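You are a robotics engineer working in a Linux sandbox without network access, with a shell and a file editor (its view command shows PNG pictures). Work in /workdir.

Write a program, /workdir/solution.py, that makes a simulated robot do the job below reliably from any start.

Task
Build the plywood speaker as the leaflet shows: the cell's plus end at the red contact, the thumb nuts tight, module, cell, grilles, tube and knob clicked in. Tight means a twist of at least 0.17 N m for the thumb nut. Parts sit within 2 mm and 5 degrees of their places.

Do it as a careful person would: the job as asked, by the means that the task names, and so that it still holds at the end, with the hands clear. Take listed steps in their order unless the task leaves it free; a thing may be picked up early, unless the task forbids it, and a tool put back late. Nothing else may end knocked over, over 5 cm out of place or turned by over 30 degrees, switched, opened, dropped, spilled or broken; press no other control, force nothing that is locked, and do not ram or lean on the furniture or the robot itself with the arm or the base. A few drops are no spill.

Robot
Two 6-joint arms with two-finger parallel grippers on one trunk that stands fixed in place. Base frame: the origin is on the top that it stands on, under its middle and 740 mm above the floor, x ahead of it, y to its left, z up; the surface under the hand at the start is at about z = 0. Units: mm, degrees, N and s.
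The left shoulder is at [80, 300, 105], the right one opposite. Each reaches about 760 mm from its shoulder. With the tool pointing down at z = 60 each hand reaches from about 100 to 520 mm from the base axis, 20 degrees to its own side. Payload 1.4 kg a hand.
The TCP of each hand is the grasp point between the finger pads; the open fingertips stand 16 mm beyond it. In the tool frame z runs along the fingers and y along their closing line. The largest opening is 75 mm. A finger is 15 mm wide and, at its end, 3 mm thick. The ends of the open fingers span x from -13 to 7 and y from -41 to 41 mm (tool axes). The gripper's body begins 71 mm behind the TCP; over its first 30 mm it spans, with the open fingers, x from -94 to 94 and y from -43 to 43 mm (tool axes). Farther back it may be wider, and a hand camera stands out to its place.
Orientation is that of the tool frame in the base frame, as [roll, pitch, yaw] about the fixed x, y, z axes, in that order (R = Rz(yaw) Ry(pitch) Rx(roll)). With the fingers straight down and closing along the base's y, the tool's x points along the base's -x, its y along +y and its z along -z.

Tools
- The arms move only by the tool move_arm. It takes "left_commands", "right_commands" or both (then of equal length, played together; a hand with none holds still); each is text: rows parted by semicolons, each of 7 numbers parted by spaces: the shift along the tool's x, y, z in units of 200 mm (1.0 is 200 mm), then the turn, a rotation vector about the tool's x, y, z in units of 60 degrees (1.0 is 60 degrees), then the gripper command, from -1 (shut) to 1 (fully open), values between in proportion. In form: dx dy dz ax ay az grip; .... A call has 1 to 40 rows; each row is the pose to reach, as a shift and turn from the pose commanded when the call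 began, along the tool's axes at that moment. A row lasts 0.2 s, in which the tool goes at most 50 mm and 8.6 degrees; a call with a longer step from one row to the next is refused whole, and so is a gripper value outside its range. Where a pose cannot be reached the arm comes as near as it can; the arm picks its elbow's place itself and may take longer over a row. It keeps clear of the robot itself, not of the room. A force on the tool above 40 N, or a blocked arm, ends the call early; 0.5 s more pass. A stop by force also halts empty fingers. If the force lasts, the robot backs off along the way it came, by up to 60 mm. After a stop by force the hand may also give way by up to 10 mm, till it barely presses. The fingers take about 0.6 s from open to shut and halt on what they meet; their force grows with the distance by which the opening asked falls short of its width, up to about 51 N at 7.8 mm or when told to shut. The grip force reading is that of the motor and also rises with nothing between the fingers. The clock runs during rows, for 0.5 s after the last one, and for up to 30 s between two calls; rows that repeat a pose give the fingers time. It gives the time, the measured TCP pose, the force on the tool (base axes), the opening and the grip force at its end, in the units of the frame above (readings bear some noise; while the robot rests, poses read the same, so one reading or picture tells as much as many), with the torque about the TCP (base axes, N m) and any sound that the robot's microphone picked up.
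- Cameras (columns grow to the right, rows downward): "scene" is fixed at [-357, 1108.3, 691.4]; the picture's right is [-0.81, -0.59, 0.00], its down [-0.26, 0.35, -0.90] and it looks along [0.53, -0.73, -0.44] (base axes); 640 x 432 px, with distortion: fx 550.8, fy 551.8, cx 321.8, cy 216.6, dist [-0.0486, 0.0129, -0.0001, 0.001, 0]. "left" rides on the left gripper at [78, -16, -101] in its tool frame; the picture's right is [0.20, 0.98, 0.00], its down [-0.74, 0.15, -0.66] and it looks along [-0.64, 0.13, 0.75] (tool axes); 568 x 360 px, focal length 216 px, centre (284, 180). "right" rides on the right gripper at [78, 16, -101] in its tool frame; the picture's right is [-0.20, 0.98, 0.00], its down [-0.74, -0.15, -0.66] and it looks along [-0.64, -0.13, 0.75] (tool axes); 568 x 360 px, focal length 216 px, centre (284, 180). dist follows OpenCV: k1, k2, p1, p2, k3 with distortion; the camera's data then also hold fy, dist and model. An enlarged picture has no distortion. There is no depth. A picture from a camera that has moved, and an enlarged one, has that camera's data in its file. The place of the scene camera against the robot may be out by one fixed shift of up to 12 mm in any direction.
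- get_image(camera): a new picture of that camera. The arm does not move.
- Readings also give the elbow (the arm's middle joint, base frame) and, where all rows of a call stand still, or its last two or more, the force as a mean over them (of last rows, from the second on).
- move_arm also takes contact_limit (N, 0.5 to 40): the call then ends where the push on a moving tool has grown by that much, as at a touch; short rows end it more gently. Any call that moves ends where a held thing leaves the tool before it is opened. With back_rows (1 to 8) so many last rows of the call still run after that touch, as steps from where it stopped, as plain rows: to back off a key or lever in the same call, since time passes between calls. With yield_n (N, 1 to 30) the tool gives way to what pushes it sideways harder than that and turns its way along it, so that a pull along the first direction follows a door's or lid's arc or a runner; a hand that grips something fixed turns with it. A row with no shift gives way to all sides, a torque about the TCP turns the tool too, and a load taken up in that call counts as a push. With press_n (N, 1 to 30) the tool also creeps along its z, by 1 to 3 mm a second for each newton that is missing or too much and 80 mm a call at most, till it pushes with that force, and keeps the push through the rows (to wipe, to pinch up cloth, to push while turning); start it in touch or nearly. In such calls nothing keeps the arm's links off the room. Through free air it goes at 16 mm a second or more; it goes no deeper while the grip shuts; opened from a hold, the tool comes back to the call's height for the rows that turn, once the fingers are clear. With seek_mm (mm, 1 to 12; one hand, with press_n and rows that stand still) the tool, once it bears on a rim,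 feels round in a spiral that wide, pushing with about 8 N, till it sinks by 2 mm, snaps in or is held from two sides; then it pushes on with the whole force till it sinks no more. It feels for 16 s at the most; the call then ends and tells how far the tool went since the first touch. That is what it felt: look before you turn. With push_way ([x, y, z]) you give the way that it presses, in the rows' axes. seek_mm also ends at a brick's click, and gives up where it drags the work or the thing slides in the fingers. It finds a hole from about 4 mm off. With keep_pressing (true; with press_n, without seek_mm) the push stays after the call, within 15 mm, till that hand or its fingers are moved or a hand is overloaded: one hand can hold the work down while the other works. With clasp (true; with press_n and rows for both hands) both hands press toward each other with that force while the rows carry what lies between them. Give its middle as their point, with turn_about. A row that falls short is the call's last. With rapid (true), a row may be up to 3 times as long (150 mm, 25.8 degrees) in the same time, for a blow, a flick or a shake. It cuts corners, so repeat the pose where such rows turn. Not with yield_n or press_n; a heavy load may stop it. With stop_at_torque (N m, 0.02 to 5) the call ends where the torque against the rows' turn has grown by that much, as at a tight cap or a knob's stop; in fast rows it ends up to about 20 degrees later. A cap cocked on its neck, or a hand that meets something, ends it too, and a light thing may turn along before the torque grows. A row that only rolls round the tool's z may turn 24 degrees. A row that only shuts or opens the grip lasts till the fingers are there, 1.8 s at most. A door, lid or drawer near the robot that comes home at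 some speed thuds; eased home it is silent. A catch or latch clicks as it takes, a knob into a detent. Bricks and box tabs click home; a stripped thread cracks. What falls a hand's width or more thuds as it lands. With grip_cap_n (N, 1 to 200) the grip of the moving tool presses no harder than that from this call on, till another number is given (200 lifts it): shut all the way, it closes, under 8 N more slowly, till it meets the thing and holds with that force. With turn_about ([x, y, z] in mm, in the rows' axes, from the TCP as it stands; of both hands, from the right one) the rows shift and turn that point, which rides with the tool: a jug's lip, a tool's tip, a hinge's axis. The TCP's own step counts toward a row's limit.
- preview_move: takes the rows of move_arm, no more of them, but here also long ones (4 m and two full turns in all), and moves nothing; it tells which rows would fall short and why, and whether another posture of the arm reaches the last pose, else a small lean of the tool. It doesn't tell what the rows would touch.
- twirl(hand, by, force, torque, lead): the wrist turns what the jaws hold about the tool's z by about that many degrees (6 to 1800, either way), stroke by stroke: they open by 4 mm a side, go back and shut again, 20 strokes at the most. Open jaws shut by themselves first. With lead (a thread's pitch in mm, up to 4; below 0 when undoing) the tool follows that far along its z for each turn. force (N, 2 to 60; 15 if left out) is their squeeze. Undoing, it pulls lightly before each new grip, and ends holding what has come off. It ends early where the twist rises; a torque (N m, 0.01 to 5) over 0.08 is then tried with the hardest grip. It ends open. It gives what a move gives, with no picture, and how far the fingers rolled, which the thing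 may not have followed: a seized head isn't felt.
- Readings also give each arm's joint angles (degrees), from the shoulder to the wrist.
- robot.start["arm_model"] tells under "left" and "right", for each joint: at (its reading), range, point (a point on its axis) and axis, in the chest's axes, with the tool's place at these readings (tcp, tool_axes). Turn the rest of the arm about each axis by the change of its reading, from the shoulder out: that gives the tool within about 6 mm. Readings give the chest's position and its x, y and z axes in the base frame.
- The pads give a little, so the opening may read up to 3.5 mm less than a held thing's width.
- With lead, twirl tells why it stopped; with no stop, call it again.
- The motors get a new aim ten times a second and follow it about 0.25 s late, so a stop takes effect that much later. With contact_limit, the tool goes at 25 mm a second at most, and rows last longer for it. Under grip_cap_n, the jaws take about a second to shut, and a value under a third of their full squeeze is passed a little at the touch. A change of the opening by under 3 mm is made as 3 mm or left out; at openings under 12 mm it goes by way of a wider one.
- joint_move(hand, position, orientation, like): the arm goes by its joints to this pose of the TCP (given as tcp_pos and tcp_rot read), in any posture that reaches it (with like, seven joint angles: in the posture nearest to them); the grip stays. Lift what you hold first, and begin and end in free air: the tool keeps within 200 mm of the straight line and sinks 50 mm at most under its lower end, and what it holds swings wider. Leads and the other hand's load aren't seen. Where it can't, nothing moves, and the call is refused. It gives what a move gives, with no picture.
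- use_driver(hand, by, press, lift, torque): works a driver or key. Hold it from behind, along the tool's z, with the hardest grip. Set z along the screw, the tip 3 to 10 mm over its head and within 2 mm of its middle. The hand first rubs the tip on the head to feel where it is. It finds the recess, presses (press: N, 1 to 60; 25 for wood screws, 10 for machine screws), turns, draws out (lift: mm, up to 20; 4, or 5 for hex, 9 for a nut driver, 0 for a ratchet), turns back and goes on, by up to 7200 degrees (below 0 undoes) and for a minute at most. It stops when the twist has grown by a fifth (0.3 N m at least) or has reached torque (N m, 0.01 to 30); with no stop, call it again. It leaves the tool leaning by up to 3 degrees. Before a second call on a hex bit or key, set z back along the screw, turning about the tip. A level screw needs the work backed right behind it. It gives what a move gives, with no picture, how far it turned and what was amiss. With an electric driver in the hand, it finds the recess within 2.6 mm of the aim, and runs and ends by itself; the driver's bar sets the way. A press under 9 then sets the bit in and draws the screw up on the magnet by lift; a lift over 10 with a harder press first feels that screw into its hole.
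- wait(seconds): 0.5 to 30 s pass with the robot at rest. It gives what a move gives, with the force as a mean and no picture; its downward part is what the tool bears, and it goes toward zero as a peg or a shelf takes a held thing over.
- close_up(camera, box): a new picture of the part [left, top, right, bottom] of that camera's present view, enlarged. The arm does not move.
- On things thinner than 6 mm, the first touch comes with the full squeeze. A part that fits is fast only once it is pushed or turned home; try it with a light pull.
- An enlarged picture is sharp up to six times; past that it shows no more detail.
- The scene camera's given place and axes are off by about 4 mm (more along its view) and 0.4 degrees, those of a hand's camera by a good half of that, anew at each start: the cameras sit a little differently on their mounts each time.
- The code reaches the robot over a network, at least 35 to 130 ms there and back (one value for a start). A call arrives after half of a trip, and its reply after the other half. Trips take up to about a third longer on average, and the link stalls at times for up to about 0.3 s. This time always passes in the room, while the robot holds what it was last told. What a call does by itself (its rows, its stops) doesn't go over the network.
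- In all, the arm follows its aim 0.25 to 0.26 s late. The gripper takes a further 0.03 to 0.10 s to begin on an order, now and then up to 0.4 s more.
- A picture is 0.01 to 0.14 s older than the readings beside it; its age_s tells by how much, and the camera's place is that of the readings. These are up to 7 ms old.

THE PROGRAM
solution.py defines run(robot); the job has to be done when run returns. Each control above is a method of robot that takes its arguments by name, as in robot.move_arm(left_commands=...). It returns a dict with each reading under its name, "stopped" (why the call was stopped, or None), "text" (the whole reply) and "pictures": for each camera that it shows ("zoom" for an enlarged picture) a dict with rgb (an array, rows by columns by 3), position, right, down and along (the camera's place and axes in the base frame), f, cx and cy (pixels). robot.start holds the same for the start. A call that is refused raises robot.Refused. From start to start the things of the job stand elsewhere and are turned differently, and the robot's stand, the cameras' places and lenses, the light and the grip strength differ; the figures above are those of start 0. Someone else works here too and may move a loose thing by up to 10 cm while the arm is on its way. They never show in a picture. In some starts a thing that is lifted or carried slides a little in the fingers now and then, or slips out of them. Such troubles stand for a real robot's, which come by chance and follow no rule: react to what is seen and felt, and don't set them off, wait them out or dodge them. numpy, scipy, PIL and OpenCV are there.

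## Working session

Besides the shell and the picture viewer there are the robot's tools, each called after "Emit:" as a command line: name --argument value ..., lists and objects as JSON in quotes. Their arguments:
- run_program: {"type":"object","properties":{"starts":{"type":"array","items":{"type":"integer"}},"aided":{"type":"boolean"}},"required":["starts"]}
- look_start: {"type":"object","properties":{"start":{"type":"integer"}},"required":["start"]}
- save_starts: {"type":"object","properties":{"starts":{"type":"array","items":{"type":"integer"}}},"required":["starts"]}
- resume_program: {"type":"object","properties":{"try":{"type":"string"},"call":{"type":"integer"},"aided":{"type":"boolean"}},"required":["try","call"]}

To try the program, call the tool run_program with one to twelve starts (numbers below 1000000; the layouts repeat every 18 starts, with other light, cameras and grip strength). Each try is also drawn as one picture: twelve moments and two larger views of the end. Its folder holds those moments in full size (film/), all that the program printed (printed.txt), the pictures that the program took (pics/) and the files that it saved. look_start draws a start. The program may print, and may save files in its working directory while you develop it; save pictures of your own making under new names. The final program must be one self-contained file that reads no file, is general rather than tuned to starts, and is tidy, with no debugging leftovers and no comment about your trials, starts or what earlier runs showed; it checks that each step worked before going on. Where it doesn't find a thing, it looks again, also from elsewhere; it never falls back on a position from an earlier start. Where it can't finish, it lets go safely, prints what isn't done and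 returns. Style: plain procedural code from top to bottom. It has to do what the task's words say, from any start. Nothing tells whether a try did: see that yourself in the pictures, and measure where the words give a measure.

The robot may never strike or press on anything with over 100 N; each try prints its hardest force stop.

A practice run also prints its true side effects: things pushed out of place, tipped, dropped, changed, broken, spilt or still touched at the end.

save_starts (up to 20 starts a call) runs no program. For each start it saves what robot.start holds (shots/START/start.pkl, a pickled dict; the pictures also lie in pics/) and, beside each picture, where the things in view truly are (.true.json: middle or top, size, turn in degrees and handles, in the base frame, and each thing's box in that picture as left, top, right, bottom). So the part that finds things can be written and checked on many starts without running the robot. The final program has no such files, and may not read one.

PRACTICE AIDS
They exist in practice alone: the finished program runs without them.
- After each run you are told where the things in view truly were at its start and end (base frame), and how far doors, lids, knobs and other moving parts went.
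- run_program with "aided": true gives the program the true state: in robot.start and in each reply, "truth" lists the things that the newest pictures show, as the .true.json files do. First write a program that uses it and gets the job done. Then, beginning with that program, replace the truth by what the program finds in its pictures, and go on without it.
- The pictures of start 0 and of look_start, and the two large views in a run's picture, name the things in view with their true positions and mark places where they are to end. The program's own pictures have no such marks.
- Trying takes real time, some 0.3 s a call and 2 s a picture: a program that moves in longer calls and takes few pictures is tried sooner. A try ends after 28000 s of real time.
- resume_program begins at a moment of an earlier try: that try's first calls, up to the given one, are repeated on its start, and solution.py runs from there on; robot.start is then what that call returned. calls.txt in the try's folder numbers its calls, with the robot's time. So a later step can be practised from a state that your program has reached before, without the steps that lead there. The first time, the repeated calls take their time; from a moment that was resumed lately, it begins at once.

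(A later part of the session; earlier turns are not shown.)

```bash
cd /workdir && wc -l src/*.py
```

```text
    21 src/s00_head.py
    70 src/s10_geom.py
   108 src/s20_arm.py
   240 src/s30_fit.py
    94 src/s35_filter.py
   150 src/s40_shapes.py
   133 src/s45_colours.py
   245 src/s50_move.py
   234 src/s60_see.py
   158 src/s65_survey.py
   148 src/s70_plan.py
   217 src/s75_handle.py
    79 src/s78_search.py
   201 src/s80_fit_in.py
   124 src/s85_nuts.py
   152 src/s90_run.py
  2374 total
```

```bash
cd /workdir && cat src/s00_head.py src/s50_move.py
```

```text
"""Builds the plywood speaker, part by part, guided by the hand cameras."""
import itertools
import math
from types import SimpleNamespace

import cv2
import numpy as np
from scipy.spatial import ConvexHull
from scipy.spatial.transform import Rotation


class Trouble(Exception):
    """A step did not go as planned."""


class Gone(Trouble):
    """A thing is not where it was thought to be."""

    def __init__(self, thing):
        super().__init__(f"the {thing.kind} is not where it was")
        self.thing = thing
# ---------------------------------------------------------------- room for the hand

PULSE_GAIN = np.array([0.42, 0.6, 0.65, 0.48, 0.38, 0.52])
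PULSE_SCATTER = np.array([0.06, 0.1, 0.12, 0.11, 0.05, 0.1])


def surroundings_shape():
    """The table, the arms' feet and the camera pole."""
    s = new_shape()
    add_box(s, (-400, 1000), (-1000, 1000), (-200, 0), edges=False)
    add_round(s, 0, 55, 500, 45)
    for hand in SIDE:
        add_round(s, 0, 40, 140, 40, *shoulder(hand)[:2])
    return s


def beside_board_shape():
    """Space kept free round the board, for the leaflet that leans behind it."""
    s = new_shape()
    add_solid(s, [(x, y, z) for x, z in ((192, -11), (360, 250), (400, -11)) for y in (-230, 200)])
    return s


def unseen_shape():
    s = new_shape()
    add_box(s, (100, 700), (-700, 700), (0, 100), edges=False)
    return s


SURROUNDINGS, BESIDE_BOARD, UNSEEN = surroundings_shape(), beside_board_shape(), unseen_shape()


def obstacles(w, without=()):
    """The convex solids that stand about, as bounds and planes in the base frame."""
    placed = [(SURROUNDINGS, np.eye(4))]
    placed += [(BESIDE_BOARD, w.marks["board"].pose)] if w.surveyed else [(UNSEEN, np.eye(4))]
    placed += [(SHAPES[thing.kind], pose_of(w, thing)) for thing in w.things
               if thing.frame not in SIDE and not any(thing is other for other in without)]
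    solids = []
    for shape, T in placed:
        for planes, corners in zip(shape["solids"], shape["corners"]):
            corners = apply(T, corners)
            solids.append((corners.min(0), corners.max(0), planes @ inv(T)))
    return solids


def hand_points(gap):
    """Points all over the gripper and its camera, in the tool's frame."""
    points = []
    for z in (16, 13, 10, 6, 2, -3, -8, -14, -20, -27, -35, -44):
        back = np.interp(-z, [-16, 6, 27, 45], [-4.5, -22.9, -49, -66])
        thick = np.interp(-z, [-16, 11.1, 44], [2.9, 7.7, 20.8])
        for part in np.linspace(0, 1, int((7 - back) / 7) + 2):
            outside = thick + part * (min(thick, 5) - thick)
            points += [(7 + part * (back - 7), side * (gap / 2 + y), z) for side in (-1, 1) for y in (0, outside)]
    points += [(x, y, -52) for x in np.linspace(-98, 14, 9) for y in np.linspace(-62, 62, 9)]
    points += [(x, y, z) for x in (-92, 14) for y in (-62, 0, 62) for z in (-75, -100)]
    points += [(x, y, z) for x in (-76, -12) for y in (-25, 25) for z in (-130, -170, -200)]
    points += [(x, y, z) for x in (45, 80, 106) for y in (-30, 0, 30) for z in (-94, -125)]
    return np.array(points, float)


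def clearances(solids, poses, points, cap=25.0, doubt=0.04):
    """For each tool pose, how far the points stay from the solids, less an allowance for their lever."""
    placed = (points @ poses[:, :3, :3].transpose(0, 2, 1) + poses[:, None, :3, 3]).reshape(-1, 3)
    gaps = np.full(len(placed), cap + 10.0)
    low, high = placed.min(0) - cap, placed.max(0) + cap
    for first, last, planes in solids:
        if (first < high).all() and (last > low).all():
            near = np.flatnonzero(placed[:, 2] < last[2] + cap)
            near = near[((placed[near, :2] > first[:2] - cap) & (placed[near, :2] < last[:2] + cap)).all(1)]
            gaps[near] = np.minimum(gaps[near], (placed[near] @ planes[:, :3].T + planes[:, 3]).max(1, initial=-99))
    allowance = doubt * np.maximum(norm(points, axis=1) - 25, 0)
    return np.minimum((gaps.reshape(len(poses), -1) - allowance).min(1), cap)


def carried_points(arm):
    points = hand_points(arm.gap)
    if arm.held is None:
        return points
    shape = SHAPES[arm.held.kind]
    return np.vstack([points, apply(arm.held.pose, np.vstack([shape["points"][::3]] + shape["corners"]))])


# ---------------------------------------------------------------- moving

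def send(w, hand, aims, **options):
    """Play joint aims as rows of move_arm. Returns the reason of a stop, or None."""
    arm, steps = w.arms[hand], []
    for before, aim in zip([arm.aim] + aims, aims):
        move = to_vector(inv(forward(hand, before)) @ forward(hand, aim))
        n = int(max(norm(move[:3]) / 46, norm(move[3:]) / 8.2)) + 1
        steps += [np.clip(before + (aim - before) * (k + 1) / n, LOWEST + 0.3, HIGHEST - 0.3) for k in range(n)]
    while steps:
        rows, start = [], inv(forward(hand, arm.aim))
        while steps and len(rows) < 40 and (not rows or norm(rows[-1][3:6]) < 2.7):
            arm.aim = steps.pop(0)
            rows.append(np.r_[to_vector(start @ forward(hand, arm.aim)) / np.repeat([200, 60], 3), arm.grip])
        text = "; ".join(" ".join(f"{value:.6f}" for value in row) for row in rows)
        reading = take_reading(w, call(w, "move_arm", **{hand + "_commands": text}, **options))
        if reading["stopped"]:
            arm.aim, arm.sure = arm.q, False
            return reading["stopped"]
    return None


def at_rest(arm, q):
    """The aim at which the joints have no urge to leave q."""
    return q + (arm.drag[0] - arm.drag[1]) / 2


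def resync(w, hand):
    """After a stop the commanded pose is not known: command it anew, in free air."""
    arm = w.arms[hand]
    arm.aim = np.clip(at_rest(arm, arm.q), LOWEST + 0.3, HIGHEST - 0.3)
    T = forward(hand, arm.aim)
    angles = Rotation.from_matrix(T[:3, :3]).as_euler("xyz", degrees=True)
    take_reading(w, call(w, "joint_move", hand=hand, position=T[:3, 3].tolist(), orientation=angles.tolist(),
                         like=np.insert(arm.q, 2, 0).tolist()))
    arm.sure = True


def eased(n):
    """So many shares of a way that starts and ends softly."""
    speeds = np.minimum(np.minimum(np.arange(n) + 0.6, n - 0.7 - np.arange(n)), 1.8)
    return np.cumsum(speeds) / speeds.sum()


def follow(w, hand, path, extra=0.0, **options):
    """Go through these joint angles, one a row, leading each joint by its friction."""
    arm, aims, trend = w.arms[hand], [], np.zeros(6)
    first, play = arm.q, arm.play
    for step, q in zip(np.diff([first] + path, axis=0), path):
        trend = np.clip(trend + step / 0.3, -1, 1)
        aims.append(at_rest(arm, q) + trend * arm.drag.mean(0) + extra)
    stopped = send(w, hand, aims + [aims[-1], aims[-1], at_rest(arm, path[-1])], **options)
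    if stopped:
        return stopped
    short = path[-1] - arm.q
    for step in np.diff([first + short] + path, axis=0):
        play = np.clip(play + step / BACKLASH, -1, 1)
    arm.play = play
    for j in np.flatnonzero((np.abs(path[-1] - path[max(len(path) - 5, 0)]) > 0.8) & arm.sure & (not options)):
        arm.drag[int(trend[j] < 0), j] += 0.3 * np.clip(short[j] * trend[j], -0.6, 0.6)
    return None


def glide(w, hand, way, pace=36.0):
    """Go softly to each of these joint angles in turn."""
    path, way = [], [np.clip(q, LOWEST + 1, HIGHEST - 1) for q in way]
    for a, b in zip([w.arms[hand].q] + way, way):
        length = norm(np.diff([forward(hand, a + (b - a) * part)[:3, 3] for part in (0, 0.5, 1)], axis=0), axis=1).sum()
        turn = max(np.abs(b - a).max(), norm(to_vector(inv(forward(hand, a)) @ forward(hand, b))[3:]))
        path += [a + (b - a) * part for part in eased(int(max(length / pace, turn / 7)) + 3)]
    stopped = follow(w, hand, path)
    if stopped:
        raise Trouble(stopped)


def straight(w, hand, T, pace=25.0):
    """Move the tool along a straight line to its true pose T."""
    arm = w.arms[hand]
    goal = joints_for(arm, T)
    if room(goal) < 0.5:
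        raise Trouble("out of reach")
    glide(w, hand, [goal], pace)


def raised(arm, q, height):
    """Joint angles with the tool so much higher: straight up while that can be, then by the shoulder."""
    lifts = np.linspace(0, height, 12)
    ways = inverse(arm.hand, np.array([shift(z=z) for z in lifts]) @ forward(arm.hand, q))
    k = int(np.cumprod(room(ways[1:]) > min(2, room(q))).sum())
    reach = norm(forward(arm.hand, ways[k])[:2, 3] - shoulder(arm.hand)[:2]) - 20
    return ways[k] - [0, math.degrees((height - lifts[k]) / max(reach, 150)), 0, 0, 0, 0]


def rise(w, hand, height, pace=25.0):
    arm = w.arms[hand]
    glide(w, hand, [raised(arm, arm.q, height)], pace)
    if not arm.sure:
        resync(w, hand)


def travel(w, hand, goal):
    """Go to these joint angles, up and over whatever stands between."""
    arm, solids = w.arms[hand], obstacles(w)
    points = carried_points(arm)
    if not arm.sure:
        resync(w, hand)
    levels = [true_tool(arm, q)[2, 3] for q in (arm.q, goal)]
    choices = []
    for level in np.arange(min(levels), max(levels) + 150, 14):
        a, b = (raised(arm, q, level - z) if level > z + 3 else q for q, z in zip((arm.q, goal), levels))
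        parts = np.linspace(0, 1, int(np.abs(b - a).max() / 2.5) + 3)
        gaps = clearances(solids, np.array([true_tool(arm, a + (b - a) * part) for part in parts]), points)
        needed = min(16, 2 + 0.25 * norm(true_tool(arm, a)[:2, 3] - true_tool(arm, b)[:2, 3]) + 0.2 * abs(a[5] - b[5]))
        choices.append((gaps.min() - needed, a, b))
        if gaps.min() >= needed:
            break
    _, a, b = max(choices, key=lambda choice: choice[0])
    way = [q for q, skip in ((a, a is arm.q), (b, b is goal), (goal, False)) if not skip]
    glide(w, hand, way, 38 if arm.held is None else 30)


def settle(w, hand, T, tolerance, point=(0, 0, 10), levers=(0.6, 0.6, 0.5)):
    """Bring a point of the tool to where it is at pose T, by short pulses on the joints that do most good.

    The levers say how many mm of error a degree about each base axis is worth."""
    arm = w.arms[hand]
    J = jacobian(hand, arm.q)
    J[:3] += np.cross(np.radians(J[3:].T), T[:3, :3] @ point).T
    J *= np.array([1, 1, 0.6, *levers])[:, None] / tolerance
    misses = []
    for _ in range(12):
        miss = J @ (joints_for(arm, T) - arm.q)
        misses.append(norm(miss))
        if misses[-1] < 1 or len(misses) > 5 and min(misses[-5:]) > 0.9 * min(misses[:-5]) and misses[-1] < 1.3 * min(misses):
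            break
        choices = []
        for used in itertools.product((False, True), repeat=6):
            want = np.linalg.solve((J * used).T @ (J * used) + 0.05 * np.eye(6), (J * used).T @ miss)
            choices.append((norm(miss - J @ want) ** 2 + 0.5 * norm(J * used * PULSE_SCATTER) ** 2, want))
        want = min(choices[1:], key=lambda choice: choice[0])[1]
        way, before = np.sign(want), arm.q
        want = want - arm.errors[PLAY] * (way - arm.play) * np.abs(way)
        if np.abs(want).max() > 1.5:
            straight(w, hand, T)
            continue
        kick = 1.5 * way * np.where(way > 0, *arm.drag) + want / PULSE_GAIN
        stopped = send(w, hand, [np.where(way, before + kick, at_rest(arm, before)), at_rest(arm, before + want)])
        if stopped:
            raise Trouble(stopped)
        for j in np.flatnonzero(way):
            short = (want[j] - arm.q[j] + before[j]) * way[j] / PULSE_GAIN[j] / 1.5
            arm.drag[int(way[j] < 0), j] += 0.5 * np.clip(short, -0.4, 0.4)
        arm.drag = np.clip(arm.drag, DRAG - 0.7, DRAG + 0.9)
    return misses[-1] < 1


def open_to(w, hand, gap, **options):
    """Set the fingers' opening, the arm holding still."""
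    arm = w.arms[hand]
    arm.grip = float(np.clip(gap / 37.5 - 1, -1, 1))
    return send(w, hand, [arm.aim] * 2, **options)
```

```bash
cd /workdir && cat src/s70_plan.py src/s75_handle.py
```

```text
# ---------------------------------------------------------------- choosing grips

def grips(points, lead, width, turns=(0,), tilts=(0, -15, 15, -30, 30), frame=np.eye(3)):
    """Tool poses in a thing's frame that have one of the points lead mm beyond the TCP."""
    return [SimpleNamespace(pose=pose(frame, point) @ tool((0, 0, 0), turn, tilt) @ shift(z=-lead), width=width,
                            cost=abs(tilt) / 20 + norm(np.subtract(point, points[0])) / 10 * (len(points) > 2))
            for point in points for turn in turns for tilt in tilts]


GRIPS = {
    "cabinet": grips([(0, -49, -7), (0, 49, -7)], 9, 6, (0, 180), (0, -15, 15)),
    "cell": grips([(0, 0, 0), (0, 0, -20), (0, 0, 20)], 11, 18, (0, 180), (0, -8, 8, -16, 16, -30, 30), ry(-90))
    + grips([(0, 0, 0)], 12, 65, (90, 270), (0,), ry(-90)),
    "module": grips([(0, 0, 8.5)], 12.5, 12.8, (0, 180), (0, -15, 15)),
    "partition": grips([(0, 0, -8)], 10, 4, (90,)),
    "panel": grips([(0, -19.6, -2.5)], 13, 64.8, (0, 180), (0, -12, 12))
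    + grips([(0, -19.6, -2.5)], 14.5, 64.8, (0, 180), (1,)),
    "nut": grips([(0, 0, -5)], 10, 21.6),
    "driver": grips([(0, 0, -3)], 13.8, 52, tilts=(0,)) + grips([(0, 0, -3)], 9, 52, tilts=np.r_[-95:-19:15, 20:96:15]),
    "grille": grips([(0, 0, -5)], 12.5, 59, tilts=(0,)) + grips([(0, 0, -5)], 13.8, 59, tilts=(-18, 18)),
    "tube": grips([(0, 0, -3.5)], 15, 30, tilts=(0,)) + grips([(0, 0, -3.5)], 15.5, 30, tilts=(-15, 15)),
    "knob": grips([(0, 0, -7)], 11, 22),
}


def alike(kind):
    """The turns about its own z that leave a thing as it was."""
    period = KINDS[kind][1] or (5 if kind == "cell" else 10)
    return np.array([pose(rz(a)) for a in range(0, 360, period)])


def own_gap(hand, q, points):
    """How far the hand stays from where the robot keeps it off the arm's foot, shoulder and upper arm."""
    T = shift(*-shoulder(hand)[:2]) @ forward(hand, q)
    body, camera = apply(T, points[points[:, 0] < 40]), apply(T, [92, -16 * SIDE[hand], -110])
    swing = rz(-SIDE[hand] * q[0])
    upper, to_camera = swing @ ry(q[1])[:, 2], camera - swing @ [20, 0, 105]
    return min((np.abs(body) - [37, 95, 73]).max(1).min(),
               np.maximum(np.hypot(body[:, 0], body[:, 1]) - 60, body[:, 2] - 130).min(),
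               max(math.hypot(*camera[:2]) - 69, camera[2] - 144),
               norm(to_camera - upper * np.clip(to_camera @ upper, 0, UPPER_ARM)) - 49)


def best_pose(arm, solids, poses, gap, lift, shunned=()):
    """The cost and the best of these tool poses, each to be reached from lift mm above it."""
    q = joints_for(arm, poses)
    margin = np.minimum(room(q), room(joints_for(arm, shift(z=lift) @ poses)))
    lean = np.degrees(np.arccos(np.clip(-poses[:, 2, 2], -1, 1)))
    costs = lean / 8 + np.maximum(16 - margin, 0) / 3 + np.abs(q[:, 5]) / 100
    costs += sum(6 * (norm(q - failed, axis=1) < 25) for failed in shunned)
    costs[(margin < 2.5) | (lean > 50)] = np.inf
    order, points, best = np.argsort(costs), hand_points(gap), (np.inf, None)
    line_of_sight = np.linspace([6, 0, 2], arm.mount[:3, 3], 14)
    for batch in np.array_split(order, len(order) // 6 + 1):
        if costs[batch[0]] >= best[0]:
            break
        totals = costs[batch] + np.maximum(6 - clearances(solids, shift(z=6) @ poses[batch], points, 8), 0)
        totals[clearances(solids, poses[batch], points, 8) < -0.5] = np.inf
        totals += np.clip(6 - clearances(solids, poses[batch], line_of_sight, 8, 0), 0, 7)
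        own = np.array([own_gap(arm.hand, q[k], points) for k in batch])
        totals += np.where(own < 3, np.inf, np.maximum(15 - own, 0) / 2)
        if totals.min() < best[0]:
            best = (totals.min(), poses[batch[totals.argmin()]])
    return best


def ways_to_grip(w, thing, places, lift, keys=None):
    """For each hand and grip that suit the thing at one of these poses: the cost and the tool's pose."""
    solids, ways = obstacles(w, [thing]), {}
    poses = (np.array(places)[:, None] @ alike(thing.kind)).reshape(-1, 4, 4)
    for hand, k in keys or itertools.product(SIDE, range(len(GRIPS[thing.kind]))):
        grip = GRIPS[thing.kind][k]
        cost, T = best_pose(w.arms[hand], solids, poses @ grip.pose, grip.width + 4, lift, thing.shunned)
        if cost < np.inf:
            ways[hand, k] = (cost + grip.cost, T)
    return ways


def way_to_put(w, thing, places, lift):
    """The cost, and the pose to give the thing in the hand, for putting it at one of these poses."""
    arm = w.arms[thing.frame]
    poses = (np.array(places)[:, None] @ alike(thing.kind)).reshape(-1, 4, 4) @ inv(thing.pose)
    cost, T = best_pose(arm, obstacles(w), poses, arm.gap + 7, lift, thing.shunned)
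    return cost, None if T is None else T @ thing.pose


def free_gap(solids, kind, T):
    """How far a thing at pose T stays from all that stands higher than the mat."""
    shape = SHAPES[kind]
    points = np.vstack([shape["points"][::2]] + shape["corners"])
    placed = apply(T, points)
    lowest = placed[:, 2].min()
    points = np.vstack([placed, np.c_[placed[:, :2], np.full(len(placed), lowest + 3)]]) - T[:3, 3]
    tall = [solid for solid in solids if solid[1][2] > lowest + 3]
    return clearances(tall, shift(*T[:3, 3])[None], points, 30, 0)[0]


def resting_places(w, thing, near, rest):
    """Free spots on the mat where the thing may be set down between two grips, the nearest first."""
    board, solids = w.marks["board"].pose, obstacles(w, [thing])
    tilt, height = rest
    if thing.kind == "cabinet":
        spots, yaws, least = np.mgrid[-150:-89:20, -80:81:40], range(0, 360, 15), 8
    else:
        spots, yaws, least = np.mgrid[-120:121:30, -315:316:35], range(0, 360, 45) if tilt or KINDS[thing.kind][1] else (0,), 16
    spots = sorted(spots.reshape(2, -1).T, key=lambda spot: norm(apply(board, [*spot, 0])[:2] - near[:2]))
    for x, y in spots:
        for yaw in yaws:
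            T = board @ pose(rz(yaw) @ ry(tilt), (x, y, height))
            if free_gap(solids, thing.kind, T) > least:
                yield T


def swayed(kind, T):
    """Poses near T from which the thing settles to T when it is let go."""
    if kind != "driver":
        return [T]
    return [T] + [T @ pose(rz(a)) @ shift(16, 0, -34) @ pose(ry(tilt)) @ shift(-16, 0, 34)
                  for a in range(0, 360, 30) for tilt in (11, 22)]


def plan_move(w, thing, goals, lift):
    """The hand, grip and tool pose for taking a thing, and the poses of a stop on its way if it needs one."""
    here, rests = pose_of(w, thing), rests_of(thing.kind)
    takes = ways_to_grip(w, thing, [here], 12)
    puts = ways_to_grip(w, thing, goals, lift)
    if not takes or not puts:
        raise Trouble(f"no grip reaches the {thing.kind} or its place")
    plans = [(takes[key][0] + puts[key][0], key, None) for key in takes if key in puts]
    if min([plan[0] for plan in plans], default=np.inf) > 14:
        for stop in itertools.islice(resting_places(w, thing, (here[:3, 3] + goals[0][:3, 3]) / 2, rests[0]), 150):
            second = min([way[0] + puts[key][0] for key, way in ways_to_grip(w, thing, [stop], 12, puts).items()], default=0)
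            if second:
                stops = swayed(thing.kind, stop)
                plans += [(takes[key][0] + way[0] + second + 10, key, stops)
                          for key, way in ways_to_grip(w, thing, stops, 12, takes).items()]
            if len({id(plan[2]) for plan in plans}) > 12:
                break
    if not plans:
        rest = min(rests, key=lambda rest: abs(rest[0] - angle_between(here[:3, 2], [0, 0, 1])))
        for stop in itertools.islice(resting_places(w, thing, np.array([280, np.clip(here[1, 3], -200, 200)]), rest), 32):
            choice = len(ways_to_grip(w, thing, [stop], 12))
            plans += [(takes[key][0] + way[0] - choice, key, [stop])
                      for key, way in ways_to_grip(w, thing, [stop], 12, takes).items()]
    if not plans:
        raise Trouble(f"no way to take the {thing.kind} to its place")
    cost, key, stops = min(plans, key=lambda plan: plan[0])
    return SimpleNamespace(hand=key[0], grip=GRIPS[thing.kind][key[1]], tool=takes[key][1], stops=stops, cost=cost)
# ---------------------------------------------------------------- taking things and setting them down

def corners_of(thing, T):
    return apply(T, np.vstack(SHAPES[thing.kind]["corners"]))


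def look(w, hand):
    """Learn from a wide picture where the hand is against the landmarks. Returns those that it confirms."""
    pic = take_picture(w, hand)
    names = [name for name in LANDMARKS[::-1] if name in w.marks and w.marks[name].frame == "base"]
    return [name for name in names if track(w, pic, name)]


def at_ease(w, thing, T):
    """Pose T with the tilt of the nearest way in which such a thing rests, and its height if it is near that."""
    slope = angle_between(T[:3, 2], [0, 0, 1])
    tilt, height = min(rests_of(thing.kind), key=lambda rest: abs(rest[0] - slope))
    middle = bounds(SHAPES[thing.kind])[0]
    R = turn_onto(T[:3, 2], (rz(heading(T[:3, 2])) @ ry(tilt))[:, 2]) @ T[:3, :3]
    T = pose(R, apply(T, middle) - R @ middle)
    drop = T[2, 3] - height - ground_height(w, T[None, :2, 3])[0]
    return shift(z=-drop) @ T if abs(drop) < 2.5 and tilt == 0 and thing.kind != "module" else T


def sight(w, hand, thing, doubt):
    """Measure a thing that lies within about doubt mm of where it is expected. Returns how sure that is, or 0."""
    seen = look(w, hand)
    if thing.kind in LANDMARKS:
        return float(thing.kind in seen)
    T = pose_of(w, thing)
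    pic = zoom_on(w, hand, corners_of(thing, T), 6 + 2 * doubt)
    if pic is None:
        return 0.0
    free = fit_thing(w, pic, thing, T, spread_for(T, [doubt, doubt, 2, 4, 4, 1.5 * doubt]))
    T = at_ease(w, thing, free["pose"])
    level = fit_thing(w, pic, thing, T, spread_for(T, [2, 2, 0.7 if thing.frame == "board" else 2, 0.5, 0.5, 2]))
    found = level if level["share"] > free["share"] - 0.1 and level["strain"] < 5 else free
    if thing.kind == "cell":
        T = found["pose"] @ pose(rx(180), (0, 0, -1.8))
        found = max(found, fit_thing(w, pic, thing, T, spread_for(T, [1, 1, 1, 1, 1, 1])), key=lambda end: end["colour"])
    merit = merit_of(dict(found, strain=free["strain"], colour=max(found["colour"], 0.65 * (thing.kind == "knob"))))
    if merit < 0.33:
        return 0.0
    set_pose(w, thing, found["pose"], thing.frame)
    return merit


def measure_held(w, hand, pic=None):
    """See how the thing sits in the fingers: as it was taken, or else slid."""
    arm, thing = w.arms[hand], w.arms[hand].held
    if abs(arm.gap - thing.width) > 4.5:
        raise Trouble(f"the {thing.kind} has slipped from the fingers")
    pic = pic or zoom_on(w, hand, corners_of(thing, pose_of(w, thing)), 10)
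    T, fits = true_tool(arm), []
    for sigmas, enough in (([1, 0.5, 0.5, 0.5, 0.8, 0.8], 0.72), ([4, 0.7, 3, 1.5, 7, 3], 0.55), ([8, 1, 6, 3, 18, 5], 0)):
        fits.append(fit_thing(w, pic, thing, T @ thing.anchor, spread_for(thing.anchor, sigmas)))
        if fits[-1]["share"] > enough and fits[-1]["strain"] < 4:
            break
    found = fits[int(np.argmax([found["share"] - 0.08 * n - 0.2 * (found["strain"] > 5) for n, found in enumerate(fits)]))]
    if found["share"] < 0.4:
        raise Trouble(f"the {thing.kind} is not seen in the fingers")
    thing.pose = inv(T) @ found["pose"]
    if found is not fits[0]:
        thing.anchor = thing.pose


def widest_opening(w, thing, T, width):
    """The widest useful opening at which the fingers still stay clear of what stands beside the thing."""
    solids = obstacles(w, [thing])
    gaps = [min(width + more, 75) for more in (18, 13, 9, 6)]
    free = [clearances(solids, T[None], hand_points(gap), 2.5, 0.01)[0] for gap in gaps]
    return gaps[int(np.argmax(np.array(free) > max(free) - 0.3))]


def share_in_view(w, arm, thing, T):
    """How much of what the camera could show of a thing it would show with the tool at pose T."""
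    pic = {"camera": T @ camera_mount(arm), "f": 216, "cx": 284, "cy": 180, "rgb": np.empty((360, 568)),
           "fingers": (fingers_shape(75), inv(camera_mount(arm)), 0.8)}
    shape, seen = SHAPES[thing.kind], inv(pic["camera"]) @ pose_of(w, thing)
    shown = visible_edges(pic, shape, seen, blockers(w, pic, shape, seen, thing)[1:])[0]
    return len(shown) / max(len(visible_edges(dict(pic, f=20), shape, seen)[0]), 1)


def vantage(w, arm, thing, q):
    """Joint angles near q from which the camera sees the thing past what stands beside it."""
    T, solids, choices = true_tool(arm, q), obstacles(w), []
    for x, y, z in ((0, 0, 0), (-25, 0, 10), (-50, 0, 25), (0, 40, 25), (0, -40, 25), (-30, 40, 45), (-30, -40, 45)):
        U = shift(z=z) @ T @ shift(x, y)
        if not choices or room(joints_for(arm, U)) > 2 and clearances(solids, U[None], hand_points(75))[0] > 6:
            choices.append((min(share_in_view(w, arm, thing, U), 0.8) - 0.01 * len(choices), joints_for(arm, U)))
    return q if thing.kind in LANDMARKS else max(choices, key=lambda choice: choice[0])[1]


def take(w, thing, plan):
    """Look at the thing from above, grip it as planned and lift it. False: it lies elsewhere than planned."""
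    hand, arm = plan.hand, w.arms[plan.hand]
    park(w, OTHER[hand])
    planned = pose_of(w, thing)
    relation = inv(planned) @ plan.tool
    height = corners_of(thing, planned)[:, 2].max() - apply(plan.tool, [0, 0, 16])[2]
    arm.grip = widest_opening(w, thing, plan.tool, plan.grip.width) / 37.5 - 1
    above = raised(arm, joints_for(arm, plan.tool), height + 18)
    travel(w, hand, vantage(w, arm, thing, above))
    for lift, doubt, tolerance in ((min(height + 3, 16), 5, 1.5), (0, 1.5, 0.8)):
        in_view = lift or thing.kind in LANDMARKS or share_in_view(w, arm, thing, true_tool(arm)) > 0.6
        if in_view and not sight(w, hand, thing, doubt):
            thing.shunned.append(arm.q)
            raise Gone(thing)
        T = pose_of(w, thing) @ relation
        if norm(to_vector(inv(plan.tool) @ T)) > 18:
            return False
        if lift and norm(true_tool(arm)[:2, 3] - T[:2, 3]) > 20:
            travel(w, hand, raised(arm, joints_for(arm, T), height + 18))
        straight(w, hand, shift(z=lift) @ T)
        arrived = settle(w, hand, shift(z=lift) @ T, tolerance)
    if not arrived and norm(to_vector(inv(T) @ true_tool(arm))[:3] * [0.6, 0.6, 1]) > 2.5:
        thing.shunned.append(arm.q)
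        raise Trouble(f"the fingers do not get to the {thing.kind}")
    held = inv(true_tool(arm)) @ pose_of(w, thing)
    open_to(w, hand, 0)
    if abs(arm.gap - plan.grip.width + 1) > 3.5:
        thing.shunned.append(arm.q)
        raise Trouble(f"the fingers missed the {thing.kind}")
    arm.held, thing.frame, thing.width = thing, hand, arm.gap
    thing.pose = thing.anchor = centred(held, inv(relation))
    if thing.kind in LANDMARKS:
        loosen(w, thing.kind, [3, 3, 1.5, 1, 1, 1.5], forget=True)
    rise(w, hand, 24)
    measure_held(w, hand)
    return True


def centred(before, planned):
    """How a thing sits once the pads have shut on it: they leave it only its shift and turn in their plane."""
    move = to_vector(before @ inv(planned) @ shift(z=10))
    return from_vector(move * [1, 0, 1, 0, 1, 0]) @ shift(z=-10) @ planned


def pressing(arm, force):
    """What the joints' aims must lead by for the tool to push straight down with this force."""
    return jacobian(arm.hand, arm.q)[2] * -force / STIFFNESS


def dip(w, hand, distance):
    """Lower the tool a few mm by the shoulder alone, so that the wrist's friction keeps its aim."""
    arm = w.arms[hand]
    step = np.eye(6)[1] * (distance / -jacobian(hand, arm.q)[2, 1] + arm.drag[:, 1].mean())
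    return send(w, hand, [at_rest(arm, arm.q) + step * part for part in (0.5, 0.75, 1, 1)])


def relax(w, hand):
    """Take all push off the tool."""
    arm = w.arms[hand]
    send(w, hand, [at_rest(arm, arm.q)] * 2)


def let_go(w, hand, frame):
    """Open the fingers a little and rise off the thing, which now belongs to the given frame."""
    arm, thing = w.arms[hand], w.arms[hand].held
    relax(w, hand)
    set_pose(w, thing, pose_of(w, thing), frame)
    arm.held = None
    open_to(w, hand, max(widest_opening(w, thing, true_tool(arm), thing.width + 1), 13))
    rise(w, hand, corners_of(thing, pose_of(w, thing))[:, 2].max() - apply(true_tool(arm), [0, 0, 16])[2] + 14)


def set_down(w, thing, stops):
    """Put the held thing on the mat at one of these poses."""
    hand, arm = thing.frame, w.arms[thing.frame]
    _, T = way_to_put(w, thing, stops, 10)
    if T is None:
        raise Trouble(f"the {thing.kind} cannot be set down as it is held")
    on_board = inv(w.marks["board"].pose) @ T
    travel(w, hand, raised(arm, joints_for(arm, T @ inv(thing.pose)), 18))
    look(w, hand)
    measure_held(w, hand)
    goal = shift(z=2) @ w.marks["board"].pose @ on_board @ inv(thing.pose)
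    straight(w, hand, goal)
    settle(w, hand, goal, 2.0)
    dip(w, hand, 5)
    let_go(w, hand, "base" if thing.kind in LANDMARKS else "board")
    if thing.kind not in LANDMARKS:
        T = pose_of(w, thing)
        set_pose(w, thing, pose(turn_onto(T[:3, 2], stops[0][:3, 2] * [1, 1, 1]) @ T[:3, :3], [*T[:2, 3], stops[0][2, 3]]), "board")
    sight(w, hand, thing, 5)


def put_aside(w, thing):
    """Set the held thing down on the nearest free spot, in whichever way it can be done."""
    for rest in rests_of(thing.kind):
        for stop in itertools.islice(resting_places(w, thing, pose_of(w, thing)[:3, 3], rest), 60):
            if way_to_put(w, thing, swayed(thing.kind, stop), 10)[0] < 12:
                set_down(w, thing, swayed(thing.kind, stop))
                return
    raise Trouble(f"there is no place to set the {thing.kind} down")


def cabinet_place(w):
    """Where both hands can work on the cabinet: along the board's near edge, near the robot's middle."""
    cabinet, board = w.marks["cabinet"], w.marks["board"].pose
    solids = obstacles(w, [cabinet])
    places = [board @ pose(rz(-90), (-100, y, 60)) for y in range(-60, 61, 5)]
    return min(places, key=lambda T: abs(T[1, 3] - 10) + 30 * max(12 - free_gap(solids, "cabinet", T), 0))


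def place_cabinet(w):
    cabinet = w.marks["cabinet"]
    if cabinet.frame in SIDE:
        put_aside(w, cabinet)
    for _ in range(4):
        goal = cabinet_place(w)
        off = to_vector(inv(goal) @ cabinet.pose)
        if abs(off[0]) < 20 and -6 < off[1] < 12 and norm(off[3:5]) < 1.5 and abs(off[5]) < 4:
            return
        plan = plan_move(w, cabinet, [goal], 15)
        if take(w, cabinet, plan):
            set_down(w, cabinet, plan.stops or [goal])
```

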